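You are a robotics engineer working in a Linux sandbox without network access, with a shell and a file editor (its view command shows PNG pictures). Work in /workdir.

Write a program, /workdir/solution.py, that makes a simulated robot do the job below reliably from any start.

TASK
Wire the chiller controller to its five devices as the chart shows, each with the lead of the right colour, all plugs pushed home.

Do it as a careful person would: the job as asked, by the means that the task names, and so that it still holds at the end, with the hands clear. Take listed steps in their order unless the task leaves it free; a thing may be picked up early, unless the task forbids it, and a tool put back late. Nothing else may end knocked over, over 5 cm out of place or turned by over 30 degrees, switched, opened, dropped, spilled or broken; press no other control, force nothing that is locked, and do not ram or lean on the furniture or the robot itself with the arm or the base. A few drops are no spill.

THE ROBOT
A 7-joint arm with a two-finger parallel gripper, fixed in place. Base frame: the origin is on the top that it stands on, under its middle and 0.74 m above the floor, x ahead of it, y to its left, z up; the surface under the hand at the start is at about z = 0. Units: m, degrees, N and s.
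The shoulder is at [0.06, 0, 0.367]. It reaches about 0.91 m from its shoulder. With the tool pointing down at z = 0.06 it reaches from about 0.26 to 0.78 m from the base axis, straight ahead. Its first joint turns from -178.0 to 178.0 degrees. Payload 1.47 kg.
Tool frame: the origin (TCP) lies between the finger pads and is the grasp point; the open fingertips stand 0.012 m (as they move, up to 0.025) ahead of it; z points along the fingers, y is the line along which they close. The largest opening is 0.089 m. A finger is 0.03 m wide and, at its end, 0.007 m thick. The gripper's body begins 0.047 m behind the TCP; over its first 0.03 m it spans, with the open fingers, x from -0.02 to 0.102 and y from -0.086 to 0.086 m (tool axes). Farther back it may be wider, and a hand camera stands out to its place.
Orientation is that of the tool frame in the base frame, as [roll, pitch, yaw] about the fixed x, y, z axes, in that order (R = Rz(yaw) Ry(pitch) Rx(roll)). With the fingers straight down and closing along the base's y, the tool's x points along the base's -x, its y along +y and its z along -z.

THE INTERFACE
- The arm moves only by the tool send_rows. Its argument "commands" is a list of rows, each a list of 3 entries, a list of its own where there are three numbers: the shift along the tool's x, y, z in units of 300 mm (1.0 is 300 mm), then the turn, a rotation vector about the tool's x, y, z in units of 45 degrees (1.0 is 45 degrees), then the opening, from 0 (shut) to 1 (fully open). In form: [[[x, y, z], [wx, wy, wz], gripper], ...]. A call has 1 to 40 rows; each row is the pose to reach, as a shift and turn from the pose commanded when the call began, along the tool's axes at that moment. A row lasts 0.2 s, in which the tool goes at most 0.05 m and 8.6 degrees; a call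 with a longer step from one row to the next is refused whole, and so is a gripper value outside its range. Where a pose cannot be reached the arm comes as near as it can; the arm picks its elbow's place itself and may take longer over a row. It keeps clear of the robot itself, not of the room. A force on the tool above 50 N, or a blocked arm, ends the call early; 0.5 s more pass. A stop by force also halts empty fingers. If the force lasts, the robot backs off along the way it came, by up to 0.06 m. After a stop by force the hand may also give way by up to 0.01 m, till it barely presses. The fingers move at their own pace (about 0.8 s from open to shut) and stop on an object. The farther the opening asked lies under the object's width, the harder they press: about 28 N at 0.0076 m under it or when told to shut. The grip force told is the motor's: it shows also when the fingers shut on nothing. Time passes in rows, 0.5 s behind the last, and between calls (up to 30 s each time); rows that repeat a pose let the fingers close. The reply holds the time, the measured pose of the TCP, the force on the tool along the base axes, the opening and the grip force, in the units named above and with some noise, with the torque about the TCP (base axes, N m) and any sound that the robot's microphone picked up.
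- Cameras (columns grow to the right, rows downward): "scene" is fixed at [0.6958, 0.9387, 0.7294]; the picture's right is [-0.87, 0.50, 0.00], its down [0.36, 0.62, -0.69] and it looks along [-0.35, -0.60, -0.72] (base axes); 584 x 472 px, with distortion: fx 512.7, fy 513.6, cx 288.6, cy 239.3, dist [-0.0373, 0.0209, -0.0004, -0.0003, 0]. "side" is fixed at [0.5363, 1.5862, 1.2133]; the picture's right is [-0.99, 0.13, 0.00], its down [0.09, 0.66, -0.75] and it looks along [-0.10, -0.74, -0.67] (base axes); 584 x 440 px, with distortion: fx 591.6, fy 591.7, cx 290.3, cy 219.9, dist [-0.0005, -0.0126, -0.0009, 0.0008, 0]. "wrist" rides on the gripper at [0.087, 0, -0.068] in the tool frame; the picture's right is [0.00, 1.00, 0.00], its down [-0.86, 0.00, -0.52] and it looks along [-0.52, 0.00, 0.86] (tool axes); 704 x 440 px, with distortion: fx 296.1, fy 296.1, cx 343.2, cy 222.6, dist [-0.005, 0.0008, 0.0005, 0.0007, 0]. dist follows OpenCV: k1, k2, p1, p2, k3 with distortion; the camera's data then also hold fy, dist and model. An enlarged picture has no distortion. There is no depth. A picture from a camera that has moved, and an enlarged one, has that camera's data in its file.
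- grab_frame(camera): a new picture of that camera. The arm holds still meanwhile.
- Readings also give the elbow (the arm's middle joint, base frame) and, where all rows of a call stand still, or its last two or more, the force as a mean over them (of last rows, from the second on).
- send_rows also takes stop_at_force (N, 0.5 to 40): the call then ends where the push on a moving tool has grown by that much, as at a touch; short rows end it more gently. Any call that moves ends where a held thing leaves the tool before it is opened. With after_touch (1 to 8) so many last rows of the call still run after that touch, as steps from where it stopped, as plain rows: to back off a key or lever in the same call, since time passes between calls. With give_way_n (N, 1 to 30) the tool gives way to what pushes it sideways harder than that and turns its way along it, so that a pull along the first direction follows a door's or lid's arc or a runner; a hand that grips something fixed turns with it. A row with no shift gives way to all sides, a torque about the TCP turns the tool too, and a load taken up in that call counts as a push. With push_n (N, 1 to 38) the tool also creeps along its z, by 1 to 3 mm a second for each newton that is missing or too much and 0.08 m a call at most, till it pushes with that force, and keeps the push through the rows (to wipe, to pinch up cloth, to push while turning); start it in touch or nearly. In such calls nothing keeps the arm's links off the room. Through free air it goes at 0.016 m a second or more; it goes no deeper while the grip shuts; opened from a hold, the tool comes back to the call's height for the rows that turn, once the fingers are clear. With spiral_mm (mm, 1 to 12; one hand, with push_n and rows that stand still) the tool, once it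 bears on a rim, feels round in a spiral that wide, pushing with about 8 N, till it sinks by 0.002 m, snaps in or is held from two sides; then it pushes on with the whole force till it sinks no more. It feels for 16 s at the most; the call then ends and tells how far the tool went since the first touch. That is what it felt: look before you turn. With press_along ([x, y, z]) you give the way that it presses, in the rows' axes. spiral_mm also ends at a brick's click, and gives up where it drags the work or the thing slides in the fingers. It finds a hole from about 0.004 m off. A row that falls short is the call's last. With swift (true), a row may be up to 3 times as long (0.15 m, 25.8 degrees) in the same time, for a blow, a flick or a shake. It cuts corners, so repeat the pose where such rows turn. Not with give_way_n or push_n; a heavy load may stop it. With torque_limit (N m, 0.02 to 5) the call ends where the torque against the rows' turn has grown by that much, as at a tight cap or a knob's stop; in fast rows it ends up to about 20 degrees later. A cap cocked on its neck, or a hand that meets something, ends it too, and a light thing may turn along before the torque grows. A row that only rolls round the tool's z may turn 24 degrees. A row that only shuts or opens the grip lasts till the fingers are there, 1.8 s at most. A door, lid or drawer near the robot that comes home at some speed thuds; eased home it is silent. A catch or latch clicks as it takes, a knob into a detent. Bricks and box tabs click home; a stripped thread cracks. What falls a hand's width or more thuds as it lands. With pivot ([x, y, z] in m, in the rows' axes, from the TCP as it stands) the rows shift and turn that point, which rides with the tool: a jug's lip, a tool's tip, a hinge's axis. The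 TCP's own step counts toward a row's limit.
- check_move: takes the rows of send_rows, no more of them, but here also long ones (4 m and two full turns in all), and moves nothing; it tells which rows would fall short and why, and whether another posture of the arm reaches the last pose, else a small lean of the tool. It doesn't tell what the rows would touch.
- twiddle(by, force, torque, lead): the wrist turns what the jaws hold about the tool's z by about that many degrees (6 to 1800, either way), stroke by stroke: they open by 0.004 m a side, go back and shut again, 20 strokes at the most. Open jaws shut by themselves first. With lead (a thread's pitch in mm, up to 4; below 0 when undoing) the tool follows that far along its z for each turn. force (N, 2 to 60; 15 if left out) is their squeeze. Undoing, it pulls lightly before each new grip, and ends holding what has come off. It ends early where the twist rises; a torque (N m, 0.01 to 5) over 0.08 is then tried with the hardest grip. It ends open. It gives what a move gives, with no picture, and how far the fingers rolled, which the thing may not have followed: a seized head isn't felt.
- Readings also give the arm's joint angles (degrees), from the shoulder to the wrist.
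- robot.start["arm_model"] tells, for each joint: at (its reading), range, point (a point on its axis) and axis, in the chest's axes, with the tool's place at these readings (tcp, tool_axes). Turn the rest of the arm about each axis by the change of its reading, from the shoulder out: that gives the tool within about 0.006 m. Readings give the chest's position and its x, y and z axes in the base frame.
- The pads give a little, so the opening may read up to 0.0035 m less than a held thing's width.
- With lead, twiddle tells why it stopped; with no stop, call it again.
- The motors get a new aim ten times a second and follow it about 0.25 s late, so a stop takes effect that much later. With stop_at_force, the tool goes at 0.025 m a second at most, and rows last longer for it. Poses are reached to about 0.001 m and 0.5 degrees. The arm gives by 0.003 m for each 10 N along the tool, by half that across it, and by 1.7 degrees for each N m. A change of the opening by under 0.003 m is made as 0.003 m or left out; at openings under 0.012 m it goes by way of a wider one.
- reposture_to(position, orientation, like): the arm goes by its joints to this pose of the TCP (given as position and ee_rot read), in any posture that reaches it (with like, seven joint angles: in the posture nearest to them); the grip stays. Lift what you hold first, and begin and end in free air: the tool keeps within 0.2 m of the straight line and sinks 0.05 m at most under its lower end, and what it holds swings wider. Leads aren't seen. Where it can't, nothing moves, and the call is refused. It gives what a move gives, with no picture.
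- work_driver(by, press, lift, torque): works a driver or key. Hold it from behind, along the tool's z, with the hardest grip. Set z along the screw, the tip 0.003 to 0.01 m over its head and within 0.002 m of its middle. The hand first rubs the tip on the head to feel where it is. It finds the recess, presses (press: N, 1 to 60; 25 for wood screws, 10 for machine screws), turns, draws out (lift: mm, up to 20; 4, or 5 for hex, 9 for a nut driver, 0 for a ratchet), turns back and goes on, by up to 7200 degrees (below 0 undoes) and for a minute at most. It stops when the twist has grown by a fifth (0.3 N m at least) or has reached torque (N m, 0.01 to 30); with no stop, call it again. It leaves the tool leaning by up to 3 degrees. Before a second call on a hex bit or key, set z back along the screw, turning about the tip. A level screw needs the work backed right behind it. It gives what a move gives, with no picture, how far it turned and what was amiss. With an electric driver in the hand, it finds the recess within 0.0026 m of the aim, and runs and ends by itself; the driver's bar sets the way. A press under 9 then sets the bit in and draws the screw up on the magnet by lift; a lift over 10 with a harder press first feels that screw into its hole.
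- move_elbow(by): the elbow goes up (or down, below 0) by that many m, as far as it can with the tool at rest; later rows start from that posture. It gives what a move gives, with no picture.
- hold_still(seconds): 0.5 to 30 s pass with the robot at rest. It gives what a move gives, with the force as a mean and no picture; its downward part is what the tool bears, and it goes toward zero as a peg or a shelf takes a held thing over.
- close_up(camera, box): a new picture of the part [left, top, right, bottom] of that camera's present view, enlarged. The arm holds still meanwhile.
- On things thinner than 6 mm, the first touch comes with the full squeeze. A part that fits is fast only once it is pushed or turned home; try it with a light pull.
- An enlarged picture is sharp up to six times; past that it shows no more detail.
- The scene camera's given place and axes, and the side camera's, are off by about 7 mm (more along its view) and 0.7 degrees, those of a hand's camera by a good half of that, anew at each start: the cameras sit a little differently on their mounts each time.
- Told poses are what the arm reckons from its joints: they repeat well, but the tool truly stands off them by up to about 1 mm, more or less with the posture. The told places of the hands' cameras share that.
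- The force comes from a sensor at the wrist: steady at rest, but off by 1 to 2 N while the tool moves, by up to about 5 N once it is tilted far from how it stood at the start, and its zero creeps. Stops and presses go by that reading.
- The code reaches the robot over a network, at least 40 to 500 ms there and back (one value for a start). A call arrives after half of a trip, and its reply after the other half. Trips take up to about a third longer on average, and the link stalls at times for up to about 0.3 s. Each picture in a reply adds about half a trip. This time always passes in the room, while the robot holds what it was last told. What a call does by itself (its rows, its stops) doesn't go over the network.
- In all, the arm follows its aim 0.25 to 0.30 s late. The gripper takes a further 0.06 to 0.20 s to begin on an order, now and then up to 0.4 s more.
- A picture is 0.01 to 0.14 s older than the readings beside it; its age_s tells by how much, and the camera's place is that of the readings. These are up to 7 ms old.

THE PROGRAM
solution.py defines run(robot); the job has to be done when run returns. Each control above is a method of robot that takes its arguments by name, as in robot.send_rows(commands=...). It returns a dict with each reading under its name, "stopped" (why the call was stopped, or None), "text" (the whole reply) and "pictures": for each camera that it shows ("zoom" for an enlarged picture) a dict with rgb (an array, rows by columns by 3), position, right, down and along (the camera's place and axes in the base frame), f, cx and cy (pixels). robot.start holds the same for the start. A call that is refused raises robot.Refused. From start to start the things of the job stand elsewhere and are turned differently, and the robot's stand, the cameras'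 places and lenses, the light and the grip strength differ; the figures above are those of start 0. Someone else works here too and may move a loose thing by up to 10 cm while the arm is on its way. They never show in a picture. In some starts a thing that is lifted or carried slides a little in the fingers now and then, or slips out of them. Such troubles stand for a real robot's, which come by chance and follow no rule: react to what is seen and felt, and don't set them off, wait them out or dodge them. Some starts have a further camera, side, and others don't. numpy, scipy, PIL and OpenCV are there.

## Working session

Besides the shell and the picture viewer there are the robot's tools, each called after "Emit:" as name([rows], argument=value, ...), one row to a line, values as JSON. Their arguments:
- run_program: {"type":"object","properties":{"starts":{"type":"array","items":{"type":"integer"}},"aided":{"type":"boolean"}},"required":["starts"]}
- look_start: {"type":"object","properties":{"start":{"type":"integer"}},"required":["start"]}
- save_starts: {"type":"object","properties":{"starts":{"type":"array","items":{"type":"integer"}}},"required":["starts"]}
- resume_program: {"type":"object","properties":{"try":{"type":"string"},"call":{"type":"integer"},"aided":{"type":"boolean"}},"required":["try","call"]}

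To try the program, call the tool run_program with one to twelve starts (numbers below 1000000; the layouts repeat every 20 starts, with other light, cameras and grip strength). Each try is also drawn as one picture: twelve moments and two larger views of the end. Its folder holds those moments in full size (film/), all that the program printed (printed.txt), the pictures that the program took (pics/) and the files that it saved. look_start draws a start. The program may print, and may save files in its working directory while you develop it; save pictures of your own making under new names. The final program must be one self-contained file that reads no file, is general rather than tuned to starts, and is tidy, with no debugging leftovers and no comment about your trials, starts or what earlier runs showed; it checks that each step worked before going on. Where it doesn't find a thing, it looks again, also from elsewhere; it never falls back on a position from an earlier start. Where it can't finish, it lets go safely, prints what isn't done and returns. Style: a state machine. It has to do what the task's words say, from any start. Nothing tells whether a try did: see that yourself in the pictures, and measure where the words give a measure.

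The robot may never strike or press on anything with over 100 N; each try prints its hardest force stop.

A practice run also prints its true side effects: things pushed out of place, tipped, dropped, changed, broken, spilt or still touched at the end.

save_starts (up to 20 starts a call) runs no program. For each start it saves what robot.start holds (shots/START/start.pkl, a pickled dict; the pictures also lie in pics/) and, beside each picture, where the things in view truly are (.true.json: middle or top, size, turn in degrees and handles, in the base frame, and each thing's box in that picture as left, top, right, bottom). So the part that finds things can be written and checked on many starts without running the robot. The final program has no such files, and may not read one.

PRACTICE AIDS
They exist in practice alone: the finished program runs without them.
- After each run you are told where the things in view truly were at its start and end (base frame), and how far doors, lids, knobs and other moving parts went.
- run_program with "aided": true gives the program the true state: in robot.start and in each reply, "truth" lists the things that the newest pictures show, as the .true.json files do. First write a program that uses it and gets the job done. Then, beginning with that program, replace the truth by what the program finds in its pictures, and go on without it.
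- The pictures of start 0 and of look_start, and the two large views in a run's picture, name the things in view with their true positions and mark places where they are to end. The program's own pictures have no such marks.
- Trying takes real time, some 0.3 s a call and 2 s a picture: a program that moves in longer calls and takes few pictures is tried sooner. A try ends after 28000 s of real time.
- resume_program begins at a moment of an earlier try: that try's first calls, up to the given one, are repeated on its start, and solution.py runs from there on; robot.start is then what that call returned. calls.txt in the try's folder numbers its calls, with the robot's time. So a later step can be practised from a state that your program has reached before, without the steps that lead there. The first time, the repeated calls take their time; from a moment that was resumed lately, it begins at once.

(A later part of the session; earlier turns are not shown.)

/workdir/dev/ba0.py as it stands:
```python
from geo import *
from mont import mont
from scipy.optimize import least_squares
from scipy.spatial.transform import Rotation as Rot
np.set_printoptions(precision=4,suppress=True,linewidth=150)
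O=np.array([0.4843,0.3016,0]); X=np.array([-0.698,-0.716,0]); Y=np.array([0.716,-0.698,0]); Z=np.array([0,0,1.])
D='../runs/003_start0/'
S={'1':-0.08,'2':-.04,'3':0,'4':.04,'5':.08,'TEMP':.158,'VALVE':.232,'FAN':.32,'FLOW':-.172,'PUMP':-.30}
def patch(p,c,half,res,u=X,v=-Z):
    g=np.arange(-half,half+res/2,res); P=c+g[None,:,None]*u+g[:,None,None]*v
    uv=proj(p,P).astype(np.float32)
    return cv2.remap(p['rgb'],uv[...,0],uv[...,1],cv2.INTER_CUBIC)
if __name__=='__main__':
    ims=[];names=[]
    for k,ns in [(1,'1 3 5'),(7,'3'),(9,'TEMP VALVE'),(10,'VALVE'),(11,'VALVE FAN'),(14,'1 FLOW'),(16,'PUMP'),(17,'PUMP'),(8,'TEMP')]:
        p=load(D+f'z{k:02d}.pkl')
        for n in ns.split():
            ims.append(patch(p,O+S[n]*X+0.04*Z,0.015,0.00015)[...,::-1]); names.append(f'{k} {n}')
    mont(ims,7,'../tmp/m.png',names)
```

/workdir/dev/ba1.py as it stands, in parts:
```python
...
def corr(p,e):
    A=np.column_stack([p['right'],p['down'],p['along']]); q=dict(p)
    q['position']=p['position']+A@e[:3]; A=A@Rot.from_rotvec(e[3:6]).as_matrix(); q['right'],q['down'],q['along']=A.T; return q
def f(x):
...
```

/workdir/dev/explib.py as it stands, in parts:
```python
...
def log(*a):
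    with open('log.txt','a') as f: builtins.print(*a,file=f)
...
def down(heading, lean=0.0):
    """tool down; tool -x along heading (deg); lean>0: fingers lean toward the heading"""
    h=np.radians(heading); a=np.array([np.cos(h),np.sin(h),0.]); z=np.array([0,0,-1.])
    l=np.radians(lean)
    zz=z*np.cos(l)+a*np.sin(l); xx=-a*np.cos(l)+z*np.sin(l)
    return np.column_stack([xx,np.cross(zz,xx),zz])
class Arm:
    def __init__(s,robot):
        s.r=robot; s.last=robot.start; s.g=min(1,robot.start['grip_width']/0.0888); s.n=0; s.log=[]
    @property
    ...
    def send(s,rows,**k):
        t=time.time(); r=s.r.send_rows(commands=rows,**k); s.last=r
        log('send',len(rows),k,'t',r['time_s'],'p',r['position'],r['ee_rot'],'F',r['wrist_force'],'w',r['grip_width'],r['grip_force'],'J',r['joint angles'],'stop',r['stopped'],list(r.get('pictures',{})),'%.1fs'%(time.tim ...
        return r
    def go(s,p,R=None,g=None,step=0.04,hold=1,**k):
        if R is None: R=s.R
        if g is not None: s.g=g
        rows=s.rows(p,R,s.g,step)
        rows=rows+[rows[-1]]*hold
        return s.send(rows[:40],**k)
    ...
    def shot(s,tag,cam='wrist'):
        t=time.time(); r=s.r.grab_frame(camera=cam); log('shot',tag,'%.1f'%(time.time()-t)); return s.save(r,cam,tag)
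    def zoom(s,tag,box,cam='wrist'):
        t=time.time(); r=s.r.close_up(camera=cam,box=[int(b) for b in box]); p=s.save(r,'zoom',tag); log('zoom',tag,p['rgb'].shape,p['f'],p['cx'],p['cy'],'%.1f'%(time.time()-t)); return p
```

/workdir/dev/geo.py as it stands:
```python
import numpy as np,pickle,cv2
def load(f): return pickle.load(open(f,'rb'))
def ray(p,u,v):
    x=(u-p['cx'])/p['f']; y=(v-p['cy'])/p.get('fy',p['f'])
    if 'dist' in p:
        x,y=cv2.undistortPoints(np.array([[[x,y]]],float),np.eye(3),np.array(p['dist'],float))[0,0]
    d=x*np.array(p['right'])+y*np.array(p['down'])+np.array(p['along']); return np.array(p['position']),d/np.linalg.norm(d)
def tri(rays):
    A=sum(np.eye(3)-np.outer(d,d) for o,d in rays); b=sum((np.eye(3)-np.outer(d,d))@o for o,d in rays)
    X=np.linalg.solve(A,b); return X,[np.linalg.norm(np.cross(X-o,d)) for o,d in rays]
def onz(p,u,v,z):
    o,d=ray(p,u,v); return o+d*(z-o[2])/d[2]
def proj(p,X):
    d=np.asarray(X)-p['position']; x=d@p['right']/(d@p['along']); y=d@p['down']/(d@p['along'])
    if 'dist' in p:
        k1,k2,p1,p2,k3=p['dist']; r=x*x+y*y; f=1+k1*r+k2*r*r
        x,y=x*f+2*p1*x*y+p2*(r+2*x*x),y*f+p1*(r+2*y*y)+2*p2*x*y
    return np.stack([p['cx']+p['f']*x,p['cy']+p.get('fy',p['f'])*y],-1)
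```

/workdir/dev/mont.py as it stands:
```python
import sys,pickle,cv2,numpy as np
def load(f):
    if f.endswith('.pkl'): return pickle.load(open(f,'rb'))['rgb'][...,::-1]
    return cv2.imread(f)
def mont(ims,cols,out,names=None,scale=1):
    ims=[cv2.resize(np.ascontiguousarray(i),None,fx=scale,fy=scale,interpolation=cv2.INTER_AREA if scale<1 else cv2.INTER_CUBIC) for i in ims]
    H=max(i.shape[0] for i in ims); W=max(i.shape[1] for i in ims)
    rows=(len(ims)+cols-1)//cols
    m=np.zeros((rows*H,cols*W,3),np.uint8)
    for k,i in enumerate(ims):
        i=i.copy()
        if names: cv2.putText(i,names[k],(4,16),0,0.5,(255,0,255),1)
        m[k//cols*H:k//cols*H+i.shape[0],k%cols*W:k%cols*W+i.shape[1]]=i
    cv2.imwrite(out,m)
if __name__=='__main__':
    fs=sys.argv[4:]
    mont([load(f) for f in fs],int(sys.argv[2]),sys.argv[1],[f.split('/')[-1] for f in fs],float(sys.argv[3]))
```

```bash
cd /workdir/dev; cat > top0.py <<'EOF'
from ba0 import *
from scipy.spatial.transform import Rotation as Rot
e=np.concatenate([np.array([-4.5442,-0.2339,-0.1086])/1000,np.radians([-0.0179,-0.2094,0.6588])])
def corr(p):
    A=np.column_stack([p['right'],p['down'],p['along']]); q=dict(p)
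    q['position']=p['position']+A@e[:3]; A=A@Rot.from_rotvec(e[3:6]).as_matrix(); q['right'],q['down'],q['along']=A.T; return q
O=np.array([0.481,0.2971,0]); X=np.array([-0.7077,-0.7065,0]); Y=np.cross(Z,X)
def rect(p,x0,x1,y0,y1,z,res):
    xs=np.arange(x0,x1,res); ys=np.arange(y1,y0,-res)
    P=O+xs[None,:,None]*X+ys[:,None,None]*Y+z*Z
    uv=proj(p,P).astype(np.float32); return cv2.remap(p['rgb'],uv[...,0],uv[...,1],cv2.INTER_CUBIC)
if __name__=='__main__':
    a=corr(load(D+'z00.pkl')); b=corr(load(D+'v04.pkl')); c=corr(load(D+'v12.pkl')); d=corr(load(D+'v13.pkl')); a=corr(load(D+'v00.pkl'))
    for nm,(x0,x1,y0,y1),(p,q) in [('ctl',(-.03,.03,0.002,.05),(a,b)),('temp',(.135,.18,0.002,.025),(a,c)),('flow',(-.2,-.15,0.002,.025),(a,d))]:
        sc=[(float(np.corrcoef(rect(p,x0,x1,y0,y1,z,.0005).mean(2).ravel(),rect(q,x0,x1,y0,y1,z,.0005).mean(2).ravel())[0,1]),round(float(z),4)) for z in np.arange(.06,.09,.0005)]
        print(nm,max(sc))
    z=0.075
    ims=[rect(p,-.4,.4,-.04,.14,z,.0005)[...,::-1].copy() for p in (a,c,d)]
    for im in ims:
        for x in np.arange(-.4,.4,.05): cv2.line(im,(int((x+.4)/.0005),0),(int((x+.4)/.0005),8),(0,0,255)); cv2.putText(im,'%.2f'%x,(int((x+.4)/.0005),20),0,.4,(0,0,255))
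        for y in np.arange(0,.14,.02): cv2.line(im,(0,int((.14-y)/.0005)),(8,int((.14-y)/.0005)),(0,0,255)); cv2.putText(im,'%.2f'%y,(10,int((.14-y)/.0005)),0,.4,(0,0,255))
    mont(ims,1,'../tmp/m.png')
EOF
python3 top0.py
```

```text
ctl (0.9368099858729836, 0.074)
temp (0.9659734149586642, 0.0655)
flow (0.9777114028569428, 0.065)
```

View /workdir/tmp/m.png

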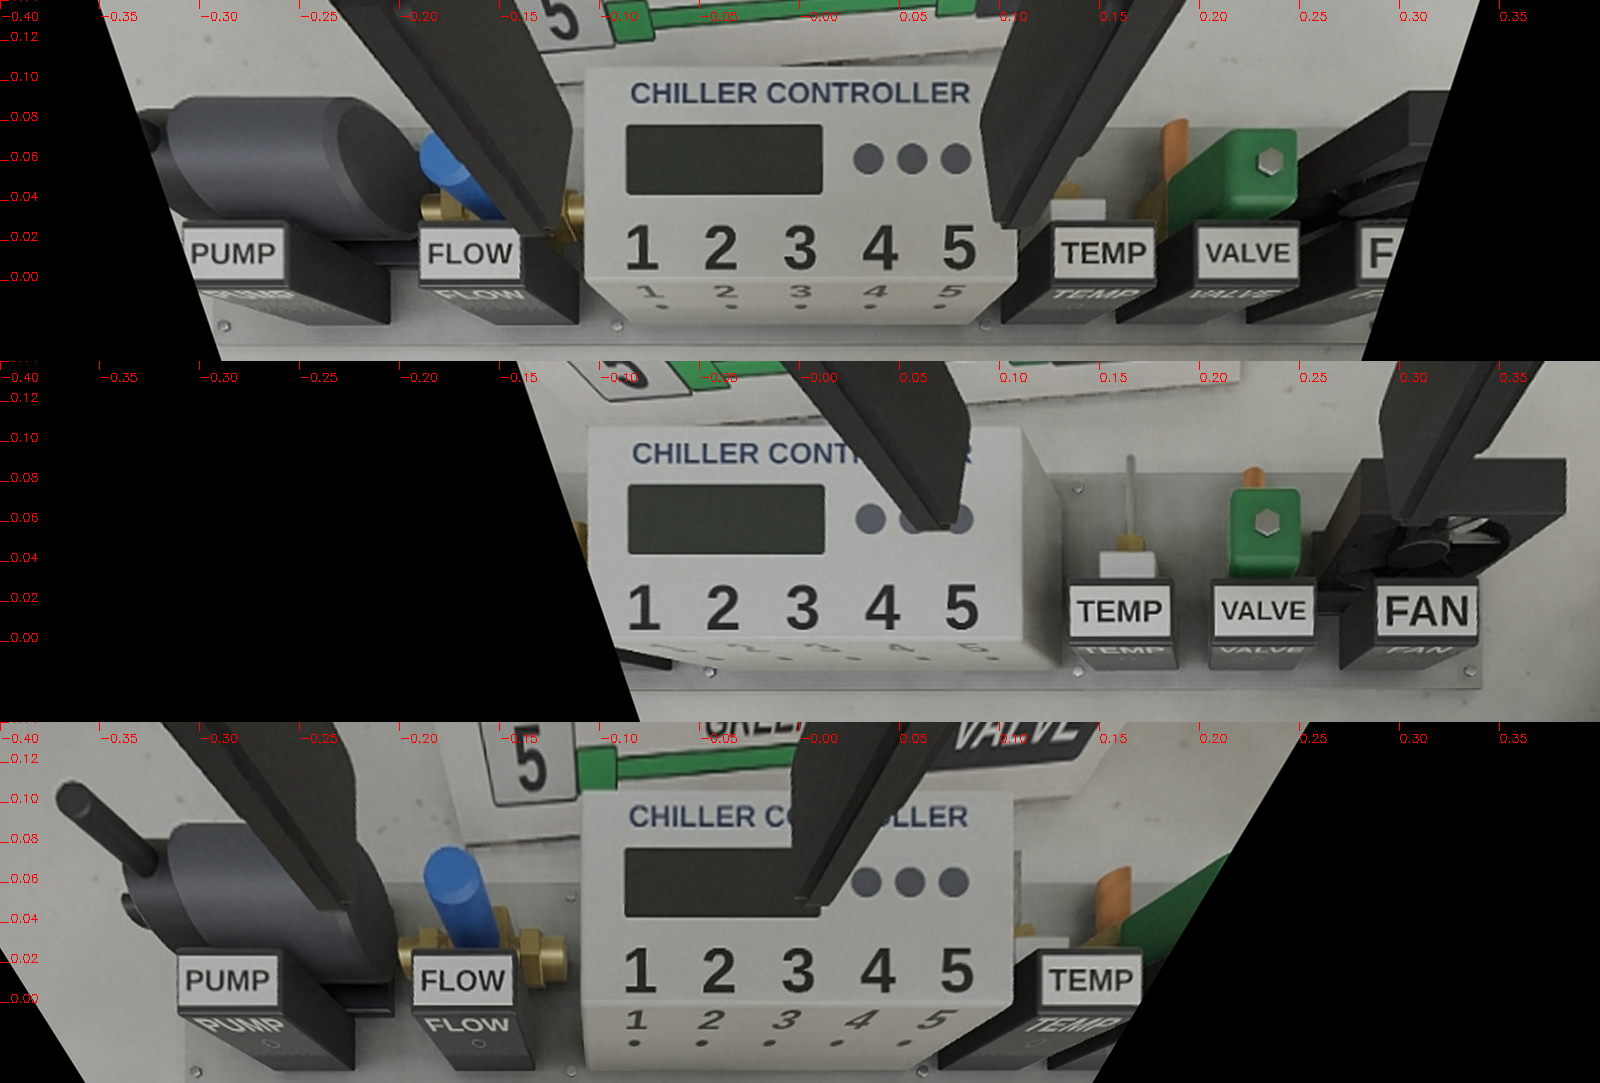

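```bash
cd /workdir/dev; cat > rig0.py <<'EOF'
from geo import *
import time
from scipy.optimize import minimize
DEV={'PUMP':-.294,'FLOW':-.1725,'TEMP':.158,'VALVE':.233,'FAN':.3195}
def top_model(step):
    x,y=np.meshgrid(np.arange(-0.35,0.35,step),np.arange(0.002,0.104,step))
    val=np.full(x.shape,np.nan); z=np.full(x.shape,0.074)
    val[np.abs(x)<0.104]=1
    val[(x>-0.087)&(x<0.011)&(y>0.043)&(y<0.078)]=0
    for b in (0.034,0.056,0.078): val[np.hypot(x-b,y-0.061)<0.0078]=0.3
    for b in np.arange(-2,3)*0.04: val[(np.abs(x-b)<0.007)&(np.abs(y-0.016)<0.011)]=0.5
    val[(np.abs(x)<0.085)&(np.abs(y-0.093)<0.005)]=0.65
    for b in DEV.values():
        m=(np.abs(x-b)<0.027)&(y<0.034); val[m]=0.1; z[m]=0.065
        val[(np.abs(x-b)<0.023)&(np.abs(y-0.017)<0.013)]=0.85
    return x,y,z,val
def find(p):
    g=cv2.cvtColor(p['rgb'],cv2.COLOR_RGB2GRAY).astype(np.float32)
    res=0.005; xs=np.arange(-1.1,1.1,res)
    x,y,z,val=top_model(res); w=int(0.108/res); c=int(round(0.35/res)); T=np.nan_to_num(val[:,c-w+1:c+w]).astype(np.float32)
    gb=cv2.GaussianBlur(g,(0,0),1.0)
    cands=[]
    for yaw in np.radians(np.arange(0,360,6)):
        X=np.array([np.cos(yaw),np.sin(yaw),0]); Y=np.array([-X[1],X[0],0])
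        P=xs[None,:,None]*X+xs[:,None,None]*Y+[0,0,0.074]
        uv=proj(p,P).astype(np.float32); uv[(P-p['position'])@p['along']<0.3]=-1
        im=cv2.remap(gb,uv[...,0],uv[...,1],cv2.INTER_LINEAR)
        m=cv2.matchTemplate(im,T,cv2.TM_CCOEFF_NORMED)
        _,s,_,(i,j)=cv2.minMaxLoc(m)
        o=P[j,i+w-1]-0.002*Y
        cands.append((s,o[0],o[1],yaw))
    x,y,z,val=top_model(0.002); k=~np.isnan(val); x,y,z,val=x[k],y[k],z[k],val[k]
    def cost(q):
        X=np.array([np.cos(q[2]),np.sin(q[2]),0]); Y=np.array([-X[1],X[0],0])
        P=x[:,None]*X+y[:,None]*Y+np.column_stack([x*0+q[0],x*0+q[1],z])
        uv=proj(p,P).astype(np.float32)
        v=cv2.remap(gb,uv[None,:,0],uv[None,:,1],cv2.INTER_LINEAR,borderMode=cv2.BORDER_REPLICATE)[0]
        return -np.corrcoef(v,val)[0,1]
    out=[]
    for c in sorted(cands)[::-1][:5]:
        q=np.array(c[1:]); r=minimize(cost,q,method='Nelder-Mead',options=dict(initial_simplex=np.vstack([q,q+np.diag([.005,.005,.04])]),xatol=2e-4,fatol=1e-3))
        out.append((-r.fun,c[0],*r.x))
    return sorted(out)[::-1]
if __name__=='__main__':
  rigs={}
  for s in range(20):
    d=load(f'../shots/{s}/start.pkl')['pictures']
    for c in ('scene','side'):
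        t=time.time(); o=find(d[c]); b=o[0]; X=np.array([np.cos(b[4]),np.sin(b[4])]); Y=np.array([-X[1],X[0]]); O=np.array(b[2:4])
        if c=='scene': rigs[s]=(b[2],b[3],b[4])
        print(s,c,'%.2f %.2f  O %.3f %.3f yaw %.1f'%(*b[:4],np.degrees(b[4])),'pump %.3f fan %.3f'%tuple(np.linalg.norm(O+DEV[k]*X-0.025*Y-[0.06,0]) for k in('PUMP','FAN')),'base in rig %.2f %.2f'%(([0.06,0]-O)@X,([0.06,0]-O)@Y),'%.1fs'%(time.time()-t))
  pickle.dump(rigs,open('rigs.pkl','wb'))
EOF
python3 rig0.py
```

```text
0 scene 0.17 1.00  O 0.715 -0.678 yaw 246.0 pump 0.851 fan 1.083 base in rig -0.35 -0.87 1.0s
0 side 0.10 1.00  O -0.418 0.513 yaw 138.1 pump 0.414 fan 1.022 base in rig -0.70 0.06 1.0s
1 scene 0.21 1.00  O 1.086 -0.041 yaw 228.9 pump 1.216 fan 0.840 base in rig 0.64 -0.80 1.0s
1 side 0.29 1.00  O 0.654 0.866 yaw 33.5 pump 0.773 fan 1.344 base in rig -0.97 -0.39 1.1s
2 scene 0.33 1.00  O 1.056 0.129 yaw 351.2 pump 0.717 fan 1.309 base in rig -0.96 -0.28 1.0s
2 side 0.13 1.00  O 0.247 1.054 yaw 17.4 pump 0.946 fan 1.231 base in rig -0.49 -0.95 1.0s
3 scene 0.27 1.00  O 1.235 -0.446 yaw 208.1 pump 1.451 fan 1.052 base in rig 0.83 -0.95 0.9s
3 side 0.28 1.00  O -0.548 0.847 yaw 111.5 pump 0.753 fan 1.350 base in rig -1.01 -0.26 1.0s
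4 scene 0.24 1.00  O 1.152 -0.383 yaw 204.3 pump 1.371 fan 0.930 base in rig 0.84 -0.80 1.1s
4 side 0.30 1.00  O 1.269 0.504 yaw 323.8 pump 1.162 fan 1.482 base in rig -0.68 -1.12 1.0s
5 scene 0.33 1.00  O 1.310 0.432 yaw 328.8 pump 1.135 fan 1.530 base in rig -0.84 -1.02 1.1s
5 side 0.16 1.00  O 0.508 -0.401 yaw 78.3 pump 0.807 fan 0.545 base in rig 0.30 0.52 1.0s
6 scene 0.08 1.00  O 1.237 -0.602 yaw 281.8 pump 1.138 fan 1.526 base in rig -0.83 -1.03 1.0s
6 side 0.36 1.00  O 1.186 0.247 yaw 67.4 pump 1.037 fan 1.379 base in rig -0.66 0.94 1.1s
7 scene 0.29 1.00  O 1.194 0.063 yaw 277.3 pump 1.127 fan 1.178 base in rig -0.08 -1.13 1.0s
7 side 0.24 1.00  O 0.382 -0.276 yaw 209.4 pump 0.576 fan 0.413 base in rig 0.14 -0.40 1.1s
8 scene 0.30 1.00  O 1.099 -0.165 yaw 294.9 pump 0.897 fan 1.241 base in rig -0.59 -0.87 1.1s
8 side 0.22 1.00  O 0.535 -0.809 yaw 147.2 pump 1.199 fan 0.653 base in rig 0.84 -0.42 1.0s
9 scene 0.31 1.00  O 1.123 -0.170 yaw 326.1 pump 0.806 fan 1.365 base in rig -0.98 -0.45 1.0s
9 side 0.18 1.00  O 0.122 -1.103 yaw 131.5 pump 1.336 fan 0.857 base in rig 0.87 -0.68 1.1s
10 scene 0.35 1.00  O 1.187 0.133 yaw 357.5 pump 0.841 fan 1.449 base in rig -1.12 -0.18 1.1s
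10 side 0.15 1.00  O -0.715 0.491 yaw 77.3 pump 0.840 fan 1.048 base in rig -0.31 -0.86 1.0s
11 scene 0.36 1.00  O 1.243 0.109 yaw 349.0 pump 0.900 fan 1.492 base in rig -1.14 -0.33 1.0s
11 side 0.26 1.00  O 0.317 -1.179 yaw 175.0 pump 1.302 fan 1.127 base in rig 0.36 -1.15 1.0s
12 scene 0.28 1.00  O 0.432 -0.033 yaw 193.3 pump 0.654 fan 0.099 base in rig 0.35 -0.12 1.1s
12 side 0.22 1.00  O 1.007 0.056 yaw 322.1 pump 0.732 fan 1.194 base in rig -0.71 -0.63 1.0s
13 scene 0.22 1.00  O 0.975 -0.121 yaw 279.3 pump 0.859 fan 1.040 base in rig -0.27 -0.88 1.1s
13 side 0.42 1.00  O 0.983 0.573 yaw 88.4 pump 0.980 fan 1.308 base in rig -0.60 0.91 1.0s
14 scene 0.13 1.00  O 0.695 -0.375 yaw 212.6 pump 0.891 fan 0.633 base in rig 0.33 -0.66 1.1s
14 side 0.13 1.00  O 1.267 -0.406 yaw 302.9 pump 1.041 fan 1.524 base in rig -1.00 -0.79 1.0s
15 scene 0.28 1.00  O 1.262 0.496 yaw 348.7 pump 1.052 fan 1.565 base in rig -1.08 -0.72 1.1s
15 side 0.33 1.00  O 0.271 -1.041 yaw 251.2 pump 0.806 fan 1.338 base in rig -0.92 -0.54 1.3s
16 scene 0.19 1.00  O 0.354 1.076 yaw 223.4 pump 1.386 fan 0.876 base in rig 0.95 0.58 1.1s
16 side 0.40 1.00  O -1.634 1.214 yaw 349.5 pump 2.345 fan 1.788 base in rig 1.89 -0.88 1.1s
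17 scene 0.32 1.00  O 1.011 0.005 yaw 284.2 pump 0.901 fan 1.052 base in rig -0.23 -0.92 1.0s
17 side 0.27 1.00  O 0.345 1.145 yaw 38.7 pump 0.945 fan 1.435 base in rig -0.94 -0.72 0.9s
18 scene 0.23 1.00  O 1.049 0.037 yaw 272.2 pump 1.008 fan 1.017 base in rig -0.00 -0.99 1.0s
18 side 0.34 1.00  O 0.669 0.845 yaw 32.4 pump 0.764 fan 1.336 base in rig -0.97 -0.39 0.9s
19 scene 0.32 1.00  O 1.162 0.126 yaw 334.3 pump 0.858 fan 1.379 base in rig -0.94 -0.59 0.9s
19 side 0.24 1.00  O -0.583 0.799 yaw 173.4 pump 0.863 fan 1.288 base in rig -0.73 0.72 1.0s
```

```bash
cd /workdir/dev; python3 - <<'EOF'
s=open('rig0.py').read()
s=s.replace("m=cv2.matchTemplate(im,T,cv2.TM_CCOEFF_NORMED)","m=ncc(im,T,12)")
s=s.replace("def find(p):","""def ncc(im,T,floor):
    T=(T-T.mean())/T.std(); h,w=T.shape
    box=lambda a: cv2.blur(a,(w,h),anchor=(0,0))[:a.shape[0]-h+1,:a.shape[1]-w+1]
    var=np.maximum(box(im*im)-box(im)**2,0)
    return cv2.matchTemplate(im,T,cv2.TM_CCORR)/T.size/np.sqrt(var+floor**2)
def find(p):""")
open('rig0.py','w').write(s)
EOF
python3 rig0.py
```

```text
0 scene 0.81 0.84  O 0.483 0.289 yaw 225.1 pump 0.800 fan 0.197 base in rig 0.50 -0.10 1.0s
0 side 0.86 0.84  O 0.485 0.303 yaw 224.9 pump 0.811 fan 0.204 base in rig 0.51 -0.09 0.9s
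1 scene 0.87 0.66  O 0.516 0.197 yaw 225.2 pump 0.772 fan 0.214 base in rig 0.46 -0.19 0.9s
1 side 0.86 0.84  O 0.515 0.182 yaw 224.9 pump 0.763 fan 0.212 base in rig 0.45 -0.19 0.9s
2 scene 0.86 0.88  O 0.451 0.337 yaw 225.2 pump 0.809 fan 0.196 base in rig 0.51 -0.04 1.0s
2 side 0.85 0.72  O 0.446 0.311 yaw 224.7 pump 0.788 fan 0.175 base in rig 0.49 -0.05 1.0s
3 scene 0.87 0.67  O 0.511 0.268 yaw 224.8 pump 0.810 fan 0.216 base in rig 0.51 -0.13 1.0s
3 side 0.82 0.80  O 0.530 0.260 yaw 224.7 pump 0.820 fan 0.231 base in rig 0.52 -0.15 0.9s
4 scene 0.87 0.82  O 0.483 0.234 yaw 225.3 pump 0.767 fan 0.182 base in rig 0.46 -0.14 1.0s
4 side 0.84 0.81  O 0.488 0.242 yaw 225.2 pump 0.775 fan 0.188 base in rig 0.47 -0.13 1.0s
5 scene 0.87 0.84  O 0.507 0.264 yaw 225.0 pump 0.803 fan 0.210 base in rig 0.50 -0.13 1.1s
5 side 0.79 0.85  O 0.508 0.260 yaw 224.7 pump 0.803 fan 0.210 base in rig 0.50 -0.13 1.0s
6 scene 0.86 0.85  O 0.386 -0.404 yaw 314.5 pump 0.235 fan 0.839 base in rig -0.52 0.05 1.0s
6 side 0.83 0.82  O 0.359 -0.396 yaw 314.7 pump 0.217 fan 0.816 base in rig -0.49 0.07 1.1s
7 scene 0.86 0.85  O 0.456 0.269 yaw 225.0 pump 0.767 fan 0.164 base in rig 0.47 -0.09 0.9s
7 side 0.85 0.67  O 0.452 0.259 yaw 224.9 pump 0.758 fan 0.157 base in rig 0.46 -0.09 1.0s
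8 scene 0.88 0.80  O 0.437 0.273 yaw 225.4 pump 0.755 fan 0.149 base in rig 0.46 -0.08 1.0s
8 side 0.86 0.82  O 0.444 0.270 yaw 225.2 pump 0.758 fan 0.153 base in rig 0.46 -0.08 1.0s
9 scene 0.87 0.65  O 0.565 0.236 yaw 225.2 pump 0.834 fan 0.263 base in rig 0.52 -0.19 0.9s
9 side 0.87 0.67  O 0.547 0.224 yaw 224.9 pump 0.813 fan 0.244 base in rig 0.50 -0.19 1.0s
10 scene 0.87 0.83  O 0.513 0.264 yaw 225.5 pump 0.808 fan 0.218 base in rig 0.51 -0.14 1.0s
10 side 0.82 0.80  O 0.523 0.274 yaw 225.1 pump 0.822 fan 0.229 base in rig 0.52 -0.13 1.0s
11 scene 0.86 0.85  O 0.565 0.221 yaw 225.0 pump 0.826 fan 0.262 base in rig 0.51 -0.20 1.0s
11 side 0.86 0.85  O 0.552 0.229 yaw 224.7 pump 0.820 fan 0.248 base in rig 0.51 -0.18 1.0s
12 scene 0.85 0.83  O 0.440 0.327 yaw 224.9 pump 0.794 fan 0.181 base in rig 0.50 -0.04 1.0s
12 side 0.85 0.85  O 0.448 0.331 yaw 225.0 pump 0.802 fan 0.189 base in rig 0.51 -0.04 1.0s
13 scene 0.87 0.68  O 0.270 -0.500 yaw 134.5 pump 0.817 fan 0.255 base in rig 0.50 -0.20 0.8s
13 side 0.84 0.72  O 0.270 -0.527 yaw 135.3 pump 0.838 fan 0.285 base in rig 0.52 -0.23 0.9s
14 scene 0.86 0.86  O 0.478 0.306 yaw 225.1 pump 0.808 fan 0.200 base in rig 0.51 -0.08 1.0s
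14 side 0.87 0.89  O 0.484 0.295 yaw 225.1 pump 0.805 fan 0.200 base in rig 0.51 -0.09 1.0s
15 scene 0.79 0.84  O 0.551 0.182 yaw 225.6 pump 0.793 fan 0.251 base in rig 0.47 -0.22 0.9s
15 side 0.86 0.84  O 0.549 0.223 yaw 225.0 pump 0.814 fan 0.246 base in rig 0.50 -0.19 1.1s
16 scene 0.87 0.66  O 0.508 0.203 yaw 225.1 pump 0.769 fan 0.205 base in rig 0.46 -0.17 1.1s
16 side 0.81 0.81  O 0.534 0.192 yaw 225.2 pump 0.784 fan 0.232 base in rig 0.47 -0.20 0.9s
17 scene 0.87 0.87  O 0.543 0.240 yaw 224.8 pump 0.818 fan 0.241 base in rig 0.51 -0.17 1.0s
17 side 0.85 0.85  O 0.555 0.213 yaw 225.4 pump 0.812 fan 0.252 base in rig 0.50 -0.20 0.8s
18 scene 0.82 0.83  O 0.524 0.207 yaw 224.5 pump 0.785 fan 0.219 base in rig 0.48 -0.18 1.0s
18 side 0.85 0.71  O 0.511 0.198 yaw 224.6 pump 0.769 fan 0.206 base in rig 0.46 -0.18 1.1s
19 scene 0.86 0.63  O 0.512 0.176 yaw 225.4 pump 0.757 fan 0.213 base in rig 0.44 -0.20 1.1s
19 side 0.84 0.81  O 0.514 0.166 yaw 225.3 pump 0.754 fan 0.216 base in rig 0.44 -0.21 1.0s
```

```bash
cd /workdir
cat >> dev/explib.py <<'EOF'

JP=np.array([[0.06,0,0.367],[0.06,0,0.367],[0.06,0,0.660],[0.1125,0,0.660],[0.035,0,1.0025],[0.035,0,1.0025],[-0.041,0,1.0995]])
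JA=np.array([[0,0,1.],[0,1,0],[0,0,1],[0,1,0],[0,0,1],[0,1,0],[0,0,1]])
JT=np.array([-0.041,0,1.2493]); JR=np.diag([-1.,-1,1])
LIM=np.array([[-175,175],[-116,118],[-175,175],[-3,181],[-175,175],[-95,178],[-175,175.]])
def fk(q):
    R=np.eye(3); t=np.zeros(3); ps=np.zeros((7,3)); ax=np.zeros((7,3))
    for i in range(7):
        ps[i]=R@JP[i]+t; ax[i]=R@JA[i]; c,s=np.cos(np.radians(q[i])),np.sin(np.radians(q[i]))
        r=np.array([[c,-s,0],[s,c,0],[0,0,1]]) if JA[i,2] else np.array([[c,0,s],[0,1,0],[-s,0,c]])
        t=t+R@(JP[i]-r@JP[i]); R=R@r
    return R@JT+t,R@JR,ps,ax
def ik(p,R,q0,pref=None,it=60):
    q=np.array(q0,float); pref=q.copy() if pref is None else pref
    for i in range(it):
        t,Q,ps,ax=fk(q); e=np.concatenate([p-t,0.3*Rot.from_matrix(R@Q.T).as_rotvec()])
        J=np.vstack([np.cross(ax,t-ps).T,0.3*ax.T]); Ji=J.T@np.linalg.inv(J@J.T+1e-4*np.eye(6))
        g=0.2*(pref-q)*[0,0,1,0,0,0,0]+1.0*(np.maximum(LIM[:,0]+20-q,0)-np.maximum(q-LIM[:,1]+20,0))*[1,1,1,0,1,1,1]
        dq=np.degrees(Ji@e)+((np.eye(7)-Ji@J)@g if i<it-10 else 0)
        q=np.clip(q+dq*min(1,15/max(1e-9,np.abs(dq).max())),LIM[:,0]+2,LIM[:,1]-2)
    return q,np.linalg.norm(e)
def canon(p,R):
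    az=np.degrees(np.arctan2(p[1],p[0]-.06)); h=np.degrees(np.arctan2(-R[1,0],-R[0,0]))
    return ik(np.array(p),R,[az,20,0,120,0,45,np.clip((az-h)%360-180,-170,170)])
def _rep(s,p,R,like=None):
    if like is None: like,e=canon(p,R)
    t=time.time(); r=s.r.reposture_to(position=[float(v) for v in p],orientation=Rot.from_matrix(R).as_euler('xyz',degrees=True).tolist(),like=[float(v) for v in like]); s.last=r
    log('rep',np.round(like,1),'t',r['time_s'],'p',r['position'],r['ee_rot'],'F',r['wrist_force'],'w',r['grip_width'],'J',r['joint angles'],r['stopped'],'%.1fs'%(time.time()-t))
    return r
Arm.rep=_rep
O=np.array([0.481,0.2971,0]); X=np.array([-0.7077,-0.7065,0]); Y=np.array([0.7065,-0.7077,0]); Z=np.array([0,0,1.]); H=-45.05
def W(x,y,z): return O+x*X+y*Y+z*Z
def roll(R,deg): return Rot.from_rotvec(Y*np.radians(deg)).as_matrix()@R
def zoom_at(a,tag,P,half,cam='scene'):
    p=a.r.start['pictures'][cam]; d=np.array(P)-p['position']; z=d@p['along']
    u=p['cx']+p['f']*(d@p['right'])/z; v=p['cy']+p['f']*(d@p['down'])/z; h=half*p['f']/z
    return a.zoom(tag,[max(0,u-h),max(0,v-h*.8),min(583,u+h),min(p['rgb'].shape[0]-1,v+h*.8)],cam)
EOF
cat > dev/e3.py <<'EOF'
def run(robot):
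    a=Arm(robot)
    P=np.array([0.271,0.29,0]); h=-135; ax=np.array([np.cos(np.radians(h)),np.sin(np.radians(h)),0])
    G=P-0.004*ax
    a.go(a.p+[0,0,0.08],g=0.3)
    a.rep(G+[0,0,0.12],down(h))
    a.shot('a0')
    a.go(G+[0,0,0.05],down(h),hold=2); a.shot('a1')
    r=a.go(G+[0,0,0.015],down(h),step=0.004,stop_at_force=4); log(r['text'])
    a.go(a.p+[0,0,0.002],down(h),hold=2); a.shot('a2'); zoom_at(a,'a2s',P,0.07)
    a.go(a.p,g=0.0,hold=3); a.shot('a3'); a.zoom('a3z',[250,250,440,440]); zoom_at(a,'a3s',P,0.07)
    zg=a.p[2]
    a.go(a.p+[0,0,0.1],hold=2); a.shot('a4'); a.zoom('a4z',[250,250,440,440]); a.shot('a4s','scene')
    a.go(W(0.04,-0.06,0.13),down(H),step=0.02,hold=2); a.shot('a5s','scene')
    zi=0.04-0.007+zg
    a.go(W(0.04,-0.04,zi),down(H),step=0.02,hold=3); a.shot('a6'); a.zoom('a6z',[250,250,440,440]); zoom_at(a,'a6s',W(0.04,-0.02,.04),0.07)
    a.go(W(0.04,-0.032,zi),down(H),step=0.02,hold=3); a.zoom('a7z',[250,250,440,440])
    for k in range(16):
        r=a.send([[[-0.001/0.3,0,0],[0,0,0],0]]*4); log(k,(a.p-O)@Y,np.array(r['wrist_force'])@np.column_stack([X,Y,Z]),r['wrist_torque'],[l for l in r['text'].split('\n') if 'sound' in l or 'mean' in l])
        if k%4==3: a.zoom(f'a8z{k}',[250,250,440,440])
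        if np.linalg.norm(r['wrist_force'])>35: break
    zoom_at(a,'a9s',W(0.04,-0.02,.04),0.07)
    a.go(a.p,g=0.27,hold=3); a.zoom('a9z',[250,250,440,440])
    a.go(a.p+[0,0,0.08]); a.shot('b0'); a.shot('b0s','scene'); zoom_at(a,'b0z',W(0.04,-0.02,.04),0.07)
EOF
cat dev/explib.py dev/e3.py > solution.py
```

```text
(no output)
```

Emit:
run_program(starts=[0])

```text
start 0: the program ran to its end; ended at 48 s after 52 calls; force stops 0; side effects: none; picture: runs/004_start0/film.png
truly, at the start (base frame, m): red lead middle [0.359, 0.308, 0.003]; red plug middle [0.502, 0.475, 0.007], turned -40.0 degrees; red plug middle [0.216, 0.141, 0.007], turned -40.0 degrees; blue lead middle [0.307, 0.444, 0.003]; blue plug middle [0.473, 0.588, 0.007], turned 130.0 degrees; blue plug middle [0.141, 0.3, 0.007], turned -49.0 degrees; black lead middle [0.46, 0.384, 0.003]; black plug middle [0.617, 0.538, 0.007], turned -46.0 degrees; black plug middle [0.302, 0.232, 0.007], turned 133.0 degrees; green lead middle [0.327, 0.409, 0.003]; green plug middle [0.492, 0.554, 0.007], turned -49.0 degrees; green plug middle [0.161, 0.265, 0.007], turned 131.0 degrees; yellow lead middle [0.426, 0.446, 0.003]; yellow plug middle [0.581, 0.601, 0.007], turned 135.0 degrees; yellow plug middle [0.271, 0.29, 0.007], turned -45.0 degrees; wiring chart middle [0.664, 0.102, 0.133], turned -130.0 degrees
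truly, at the end (base frame, m): red lead middle [0.359, 0.308, 0.003]; red plug middle [0.502, 0.475, 0.007], turned -40.0 degrees; red plug middle [0.216, 0.141, 0.007], turned -40.0 degrees; blue lead middle [0.307, 0.444, 0.003]; blue plug middle [0.473, 0.588, 0.007], turned 130.0 degrees; blue plug middle [0.141, 0.3, 0.007], turned -49.0 degrees; black lead middle [0.46, 0.384, 0.003]; black plug middle [0.617, 0.538, 0.007], turned -46.0 degrees; black plug middle [0.302, 0.232, 0.007], turned 133.0 degrees; green lead middle [0.327, 0.409, 0.003]; green plug middle [0.492, 0.554, 0.007], turned -50.0 degrees; green plug middle [0.161, 0.265, 0.007], turned 131.0 degrees; yellow lead middle [0.436, 0.455, 0.014]; yellow plug middle [0.582, 0.599, 0.007], turned -54.0 degrees; yellow plug middle [0.438, 0.283, 0.04], turned 20.0 degrees; wiring chart middle [0.664, 0.102, 0.133], turned -130.0 degrees
```

```bash
cd /workdir/runs/004_start0; grep -v -e '^shot' -e '^zoom' -e chest -e '^send 4 {}' log.txt | cut -c1-170; python3 ../../dev/mont.py ../../tmp/m.png 4 0.65 a1.pkl a2.pkl a2s.pkl a3z.pkl a3s.pkl a4z.pkl a4s.pkl a6.pkl a6z.pkl a6s.pkl a7z.pkl a8z7.pkl a9s.pkl a9z.pkl b0.pkl b0s.pkl
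```

```text
rep [ 53.9   6.    0.  151.3  -0.   22.7   8.9] t 5.2 p [0.2735, 0.2928, 0.1204] [179.9, 0.0, 45.0] F [-0.2, 0.0, -0.2] w 0.0268 J [54.3, 5.9, -0.4, 151.3, -0.1, 22.7, 9.
send 10 {'stop_at_force': 4} t 9.1 p [0.2744, 0.294, 0.0249] [-180.0, 0.0, 45.0] F [0.0, -0.1, 1.2] w 0.0268 0.1 J [53.9, 26.6, 0.0, 148.0, -0.4, 5.4, 9.3] stop stopped i
time_s: 9.1
position: [0.2744, 0.294, 0.0249]
ee_rot: [-180.0, 0.0, 45.0]
wrist_force: [0.0, -0.1, 1.2]
wrist_torque: [0.0, 0.02, 0.01]
grip_width: 0.0268
grip_force: 0.1
joint angles: [53.9, 26.6, 0.0, 148.0, -0.4, 5.4, 9.3]
elbow: [0.165, 0.1439, 0.6049]
joints allow a turn about the tool's z of: [220.0, -240.0]
stopped in row 8: the force on the tool changed by as much as was asked; the commanded pose now lies on the row's line, as far along as the tool got
send 3 {} t 10.3 p [0.2738, 0.2929, 0.0272] [179.9, 0.0, 45.0] F [0.1, -0.1, 0.0] w 0.0268 0.1 J [53.9, 26.1, -0.1, 148.3, -0.4, 5.6, 9.3] stop None [] 0.6s
send 5 {} t 14.1 p [0.2747, 0.292, 0.1272] [179.9, 0.0, 45.0] F [-0.3, 0.1, -0.1] w 0.014 28.0 J [53.1, 4.6, 0.6, 151.3, -0.3, 24.1, 9.0] stop None [] 2.9s
send 14 {} t 17.8 p [0.4102, 0.312, 0.1294] [-179.9, -0.4, 134.9] F [-0.3, -0.1, -0.3] w 0.014 28.1 J [31.8, 19.6, 9.6, 128.7, -5.3, 32.1, -89.6] stop None [] 5.8s
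send 7 {} t 19.9 p [0.4244, 0.2971, 0.0601] [-180.0, 0.1, 135.0] F [-0.2, 0.1, -0.1] w 0.014 27.5 J [31.6, 30.3, 6.8, 127.5, -9.1, 22.6, -89.1] stop None [] 3.0s
0 -0.031573110000000015 [ 0.   0.  -0.3] [-0.01, -0.01, 0.0] ['mean force: [-0.07, 0.02, -0.28]']
1 -0.029805420000000013 [-0.07065 -0.07077 -0.6    ] [-0.02, 0.02, 0.0] ['mean force: [-0.06, 0.24, -0.71]']
2 -0.029169089999999998 [ 0.70818 -1.27218  0.3    ] [-0.02, 0.06, -0.04] ['mean force: [-1.22, 0.28, 0.26]']
3 -0.02874483000000001 [ 1.06251 -2.19111  0.4    ] [-0.02, 0.05, -0.04] ['mean force: [-2.09, 0.77, 0.4]']
4 -0.02803773000000001 [ 1.48761 -3.18069  0.6    ] [-0.02, 0.07, -0.05] ['mean force: [-3.21, 1.22, 0.68]']
5 -0.027896309999999983 [ 1.70028 -3.8169   0.9    ] [-0.01, 0.06, -0.06] ['mean force: [-3.81, 1.59, 0.84]']
6 -0.02725974000000002 [ 0.7113 -4.9491  0.2   ] [0.0, 0.03, -0.03] ['mean force: [-3.91, 2.87, 0.23]']
7 -0.027188970000000024 [ 0.57024 -5.37348  0.2    ] [0.03, 0.06, -0.02] ['mean force: [-4.25, 3.38, 0.15]']
8 -0.026906129999999976 [ 1.20777 -6.71643  0.6    ] [0.0, 0.04, -0.03] ['mean force: [-5.54, 3.84, 0.5]']
9 -0.026199270000000018 [ 1.56222 -7.77678  1.2    ] [-0.03, 0.04, -0.04] ['mean force: [-6.51, 4.22, 1.24]']
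10 -0.026199270000000018 [ 1.77477 -8.27157  1.3    ] [0.01, 0.06, -0.05] ['mean force: [-7.03, 4.62, 1.32]']
11 -0.025845660000000017 [ 2.27076 -9.47322  1.6    ] [0.01, 0.09, -0.07] ['mean force: [-8.3, 5.13, 1.63]']
12 -0.02549217000000002 [  2.69574 -10.32138   2.1    ] [0.01, 0.12, -0.08] ['mean force: [-9.32, 5.43, 2.03]']
13 -0.025491810000000018 [  1.06983 -10.81773   1.2    ] [0.06, 0.12, -0.03] ['mean force: [-8.4, 6.99, 1.15]']
14 -0.025208970000000008 [  1.35351 -11.80743   1.3    ] [0.07, 0.17, -0.05] ['mean force: [-9.24, 7.29, 1.32]']
15 -0.02492613 [  2.20299 -12.93807   1.8    ] [0.09, 0.15, -0.05] ['mean force: [-10.63, 7.65, 1.79]']
send 3 {} t 48.0 p [0.4403, 0.2805, 0.1402] [-180.0, -0.1, 134.9] F [0.1, 0.0, -0.7] w 0.0236 0.1 J [27.3, 18.5, 9.0, 127.9, -4.9, 33.9, -95.0] stop None [] 0.6s
```

View /workdir/tmp/m.png

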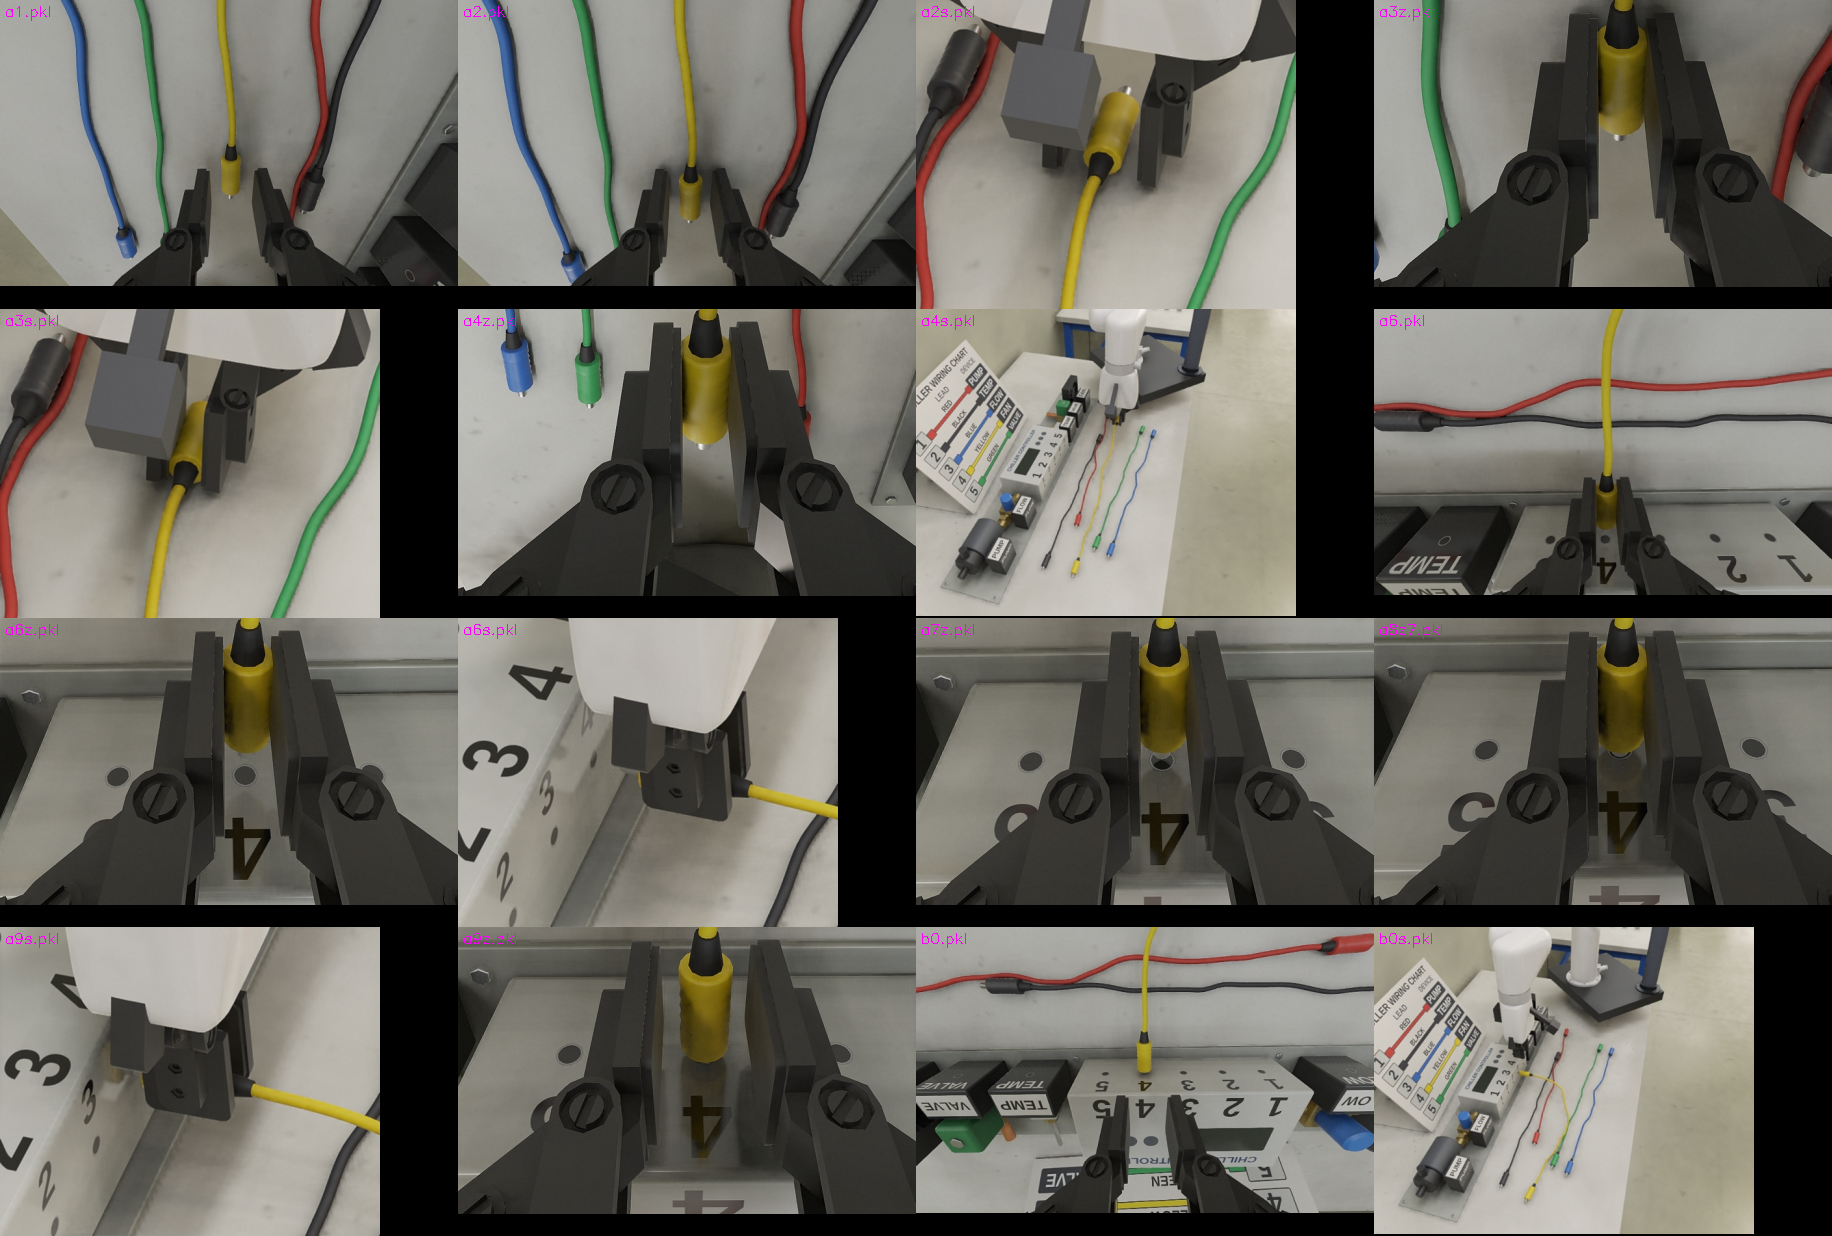

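```bash
cd /workdir; sed -n 20,30p runs/004_start0/calls.txt | tr '\n' ';'; cat > dev/e4.py <<'EOF'
def rep(a,r,k=''):
    log('>>',k,'t',r['time_s'],((a.p-O)@np.column_stack([X,Y,Z])*1000).round(1),(np.array(r['wrist_force'])@np.column_stack([X,Y,Z])).round(1),r['wrist_torque'],r['ee_rot'],r['grip_width'],r['grip_force'],r['text'].split('chest axes')[-1].split('\n')[1:],[l for l in r['text'].split('\n') if 'sound' in l or 'heard' in l])
def run(robot):
    a=Arm(robot); a.g=0
    rep(a,a.last)
    for f in (8,14,20,26,32,38):
        r=a.send([[[0,0,0],[0,0,0],0]]*15,push_n=f,press_along=[-1,0,0]); rep(a,r,f)
        a.zoom(f'z{f}',[290,240,400,400])
    log(r['text'])
    r=a.send([[[0.002/.3,0,0],[0,0,0],0]]*4); rep(a,r,'back')
    r=a.send([[[0,0,0],[0,0,0],0.27]]*4); rep(a,r,'open'); a.g=0.27
    a.zoom('zo',[290,240,400,400])
    a.go(W(0.04,-0.01,0.1),down(H-60)); a.shot('b0'); a.zoom('b1',[250,180,450,330])
EOF
cat dev/explib.py dev/e4.py > solution.py
```

```text
20 19.9 s send_rows;21 19.9 s grab_frame;22 20.0 s close_up;23 20.1 s close_up;24 21.6 s send_rows;25 21.6 s close_up;26 23.1 s send_rows;27 24.4 s send_rows;28 25.9 s send_rows;29 27.3 s send_rows;30 27.3 s close_up;
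```

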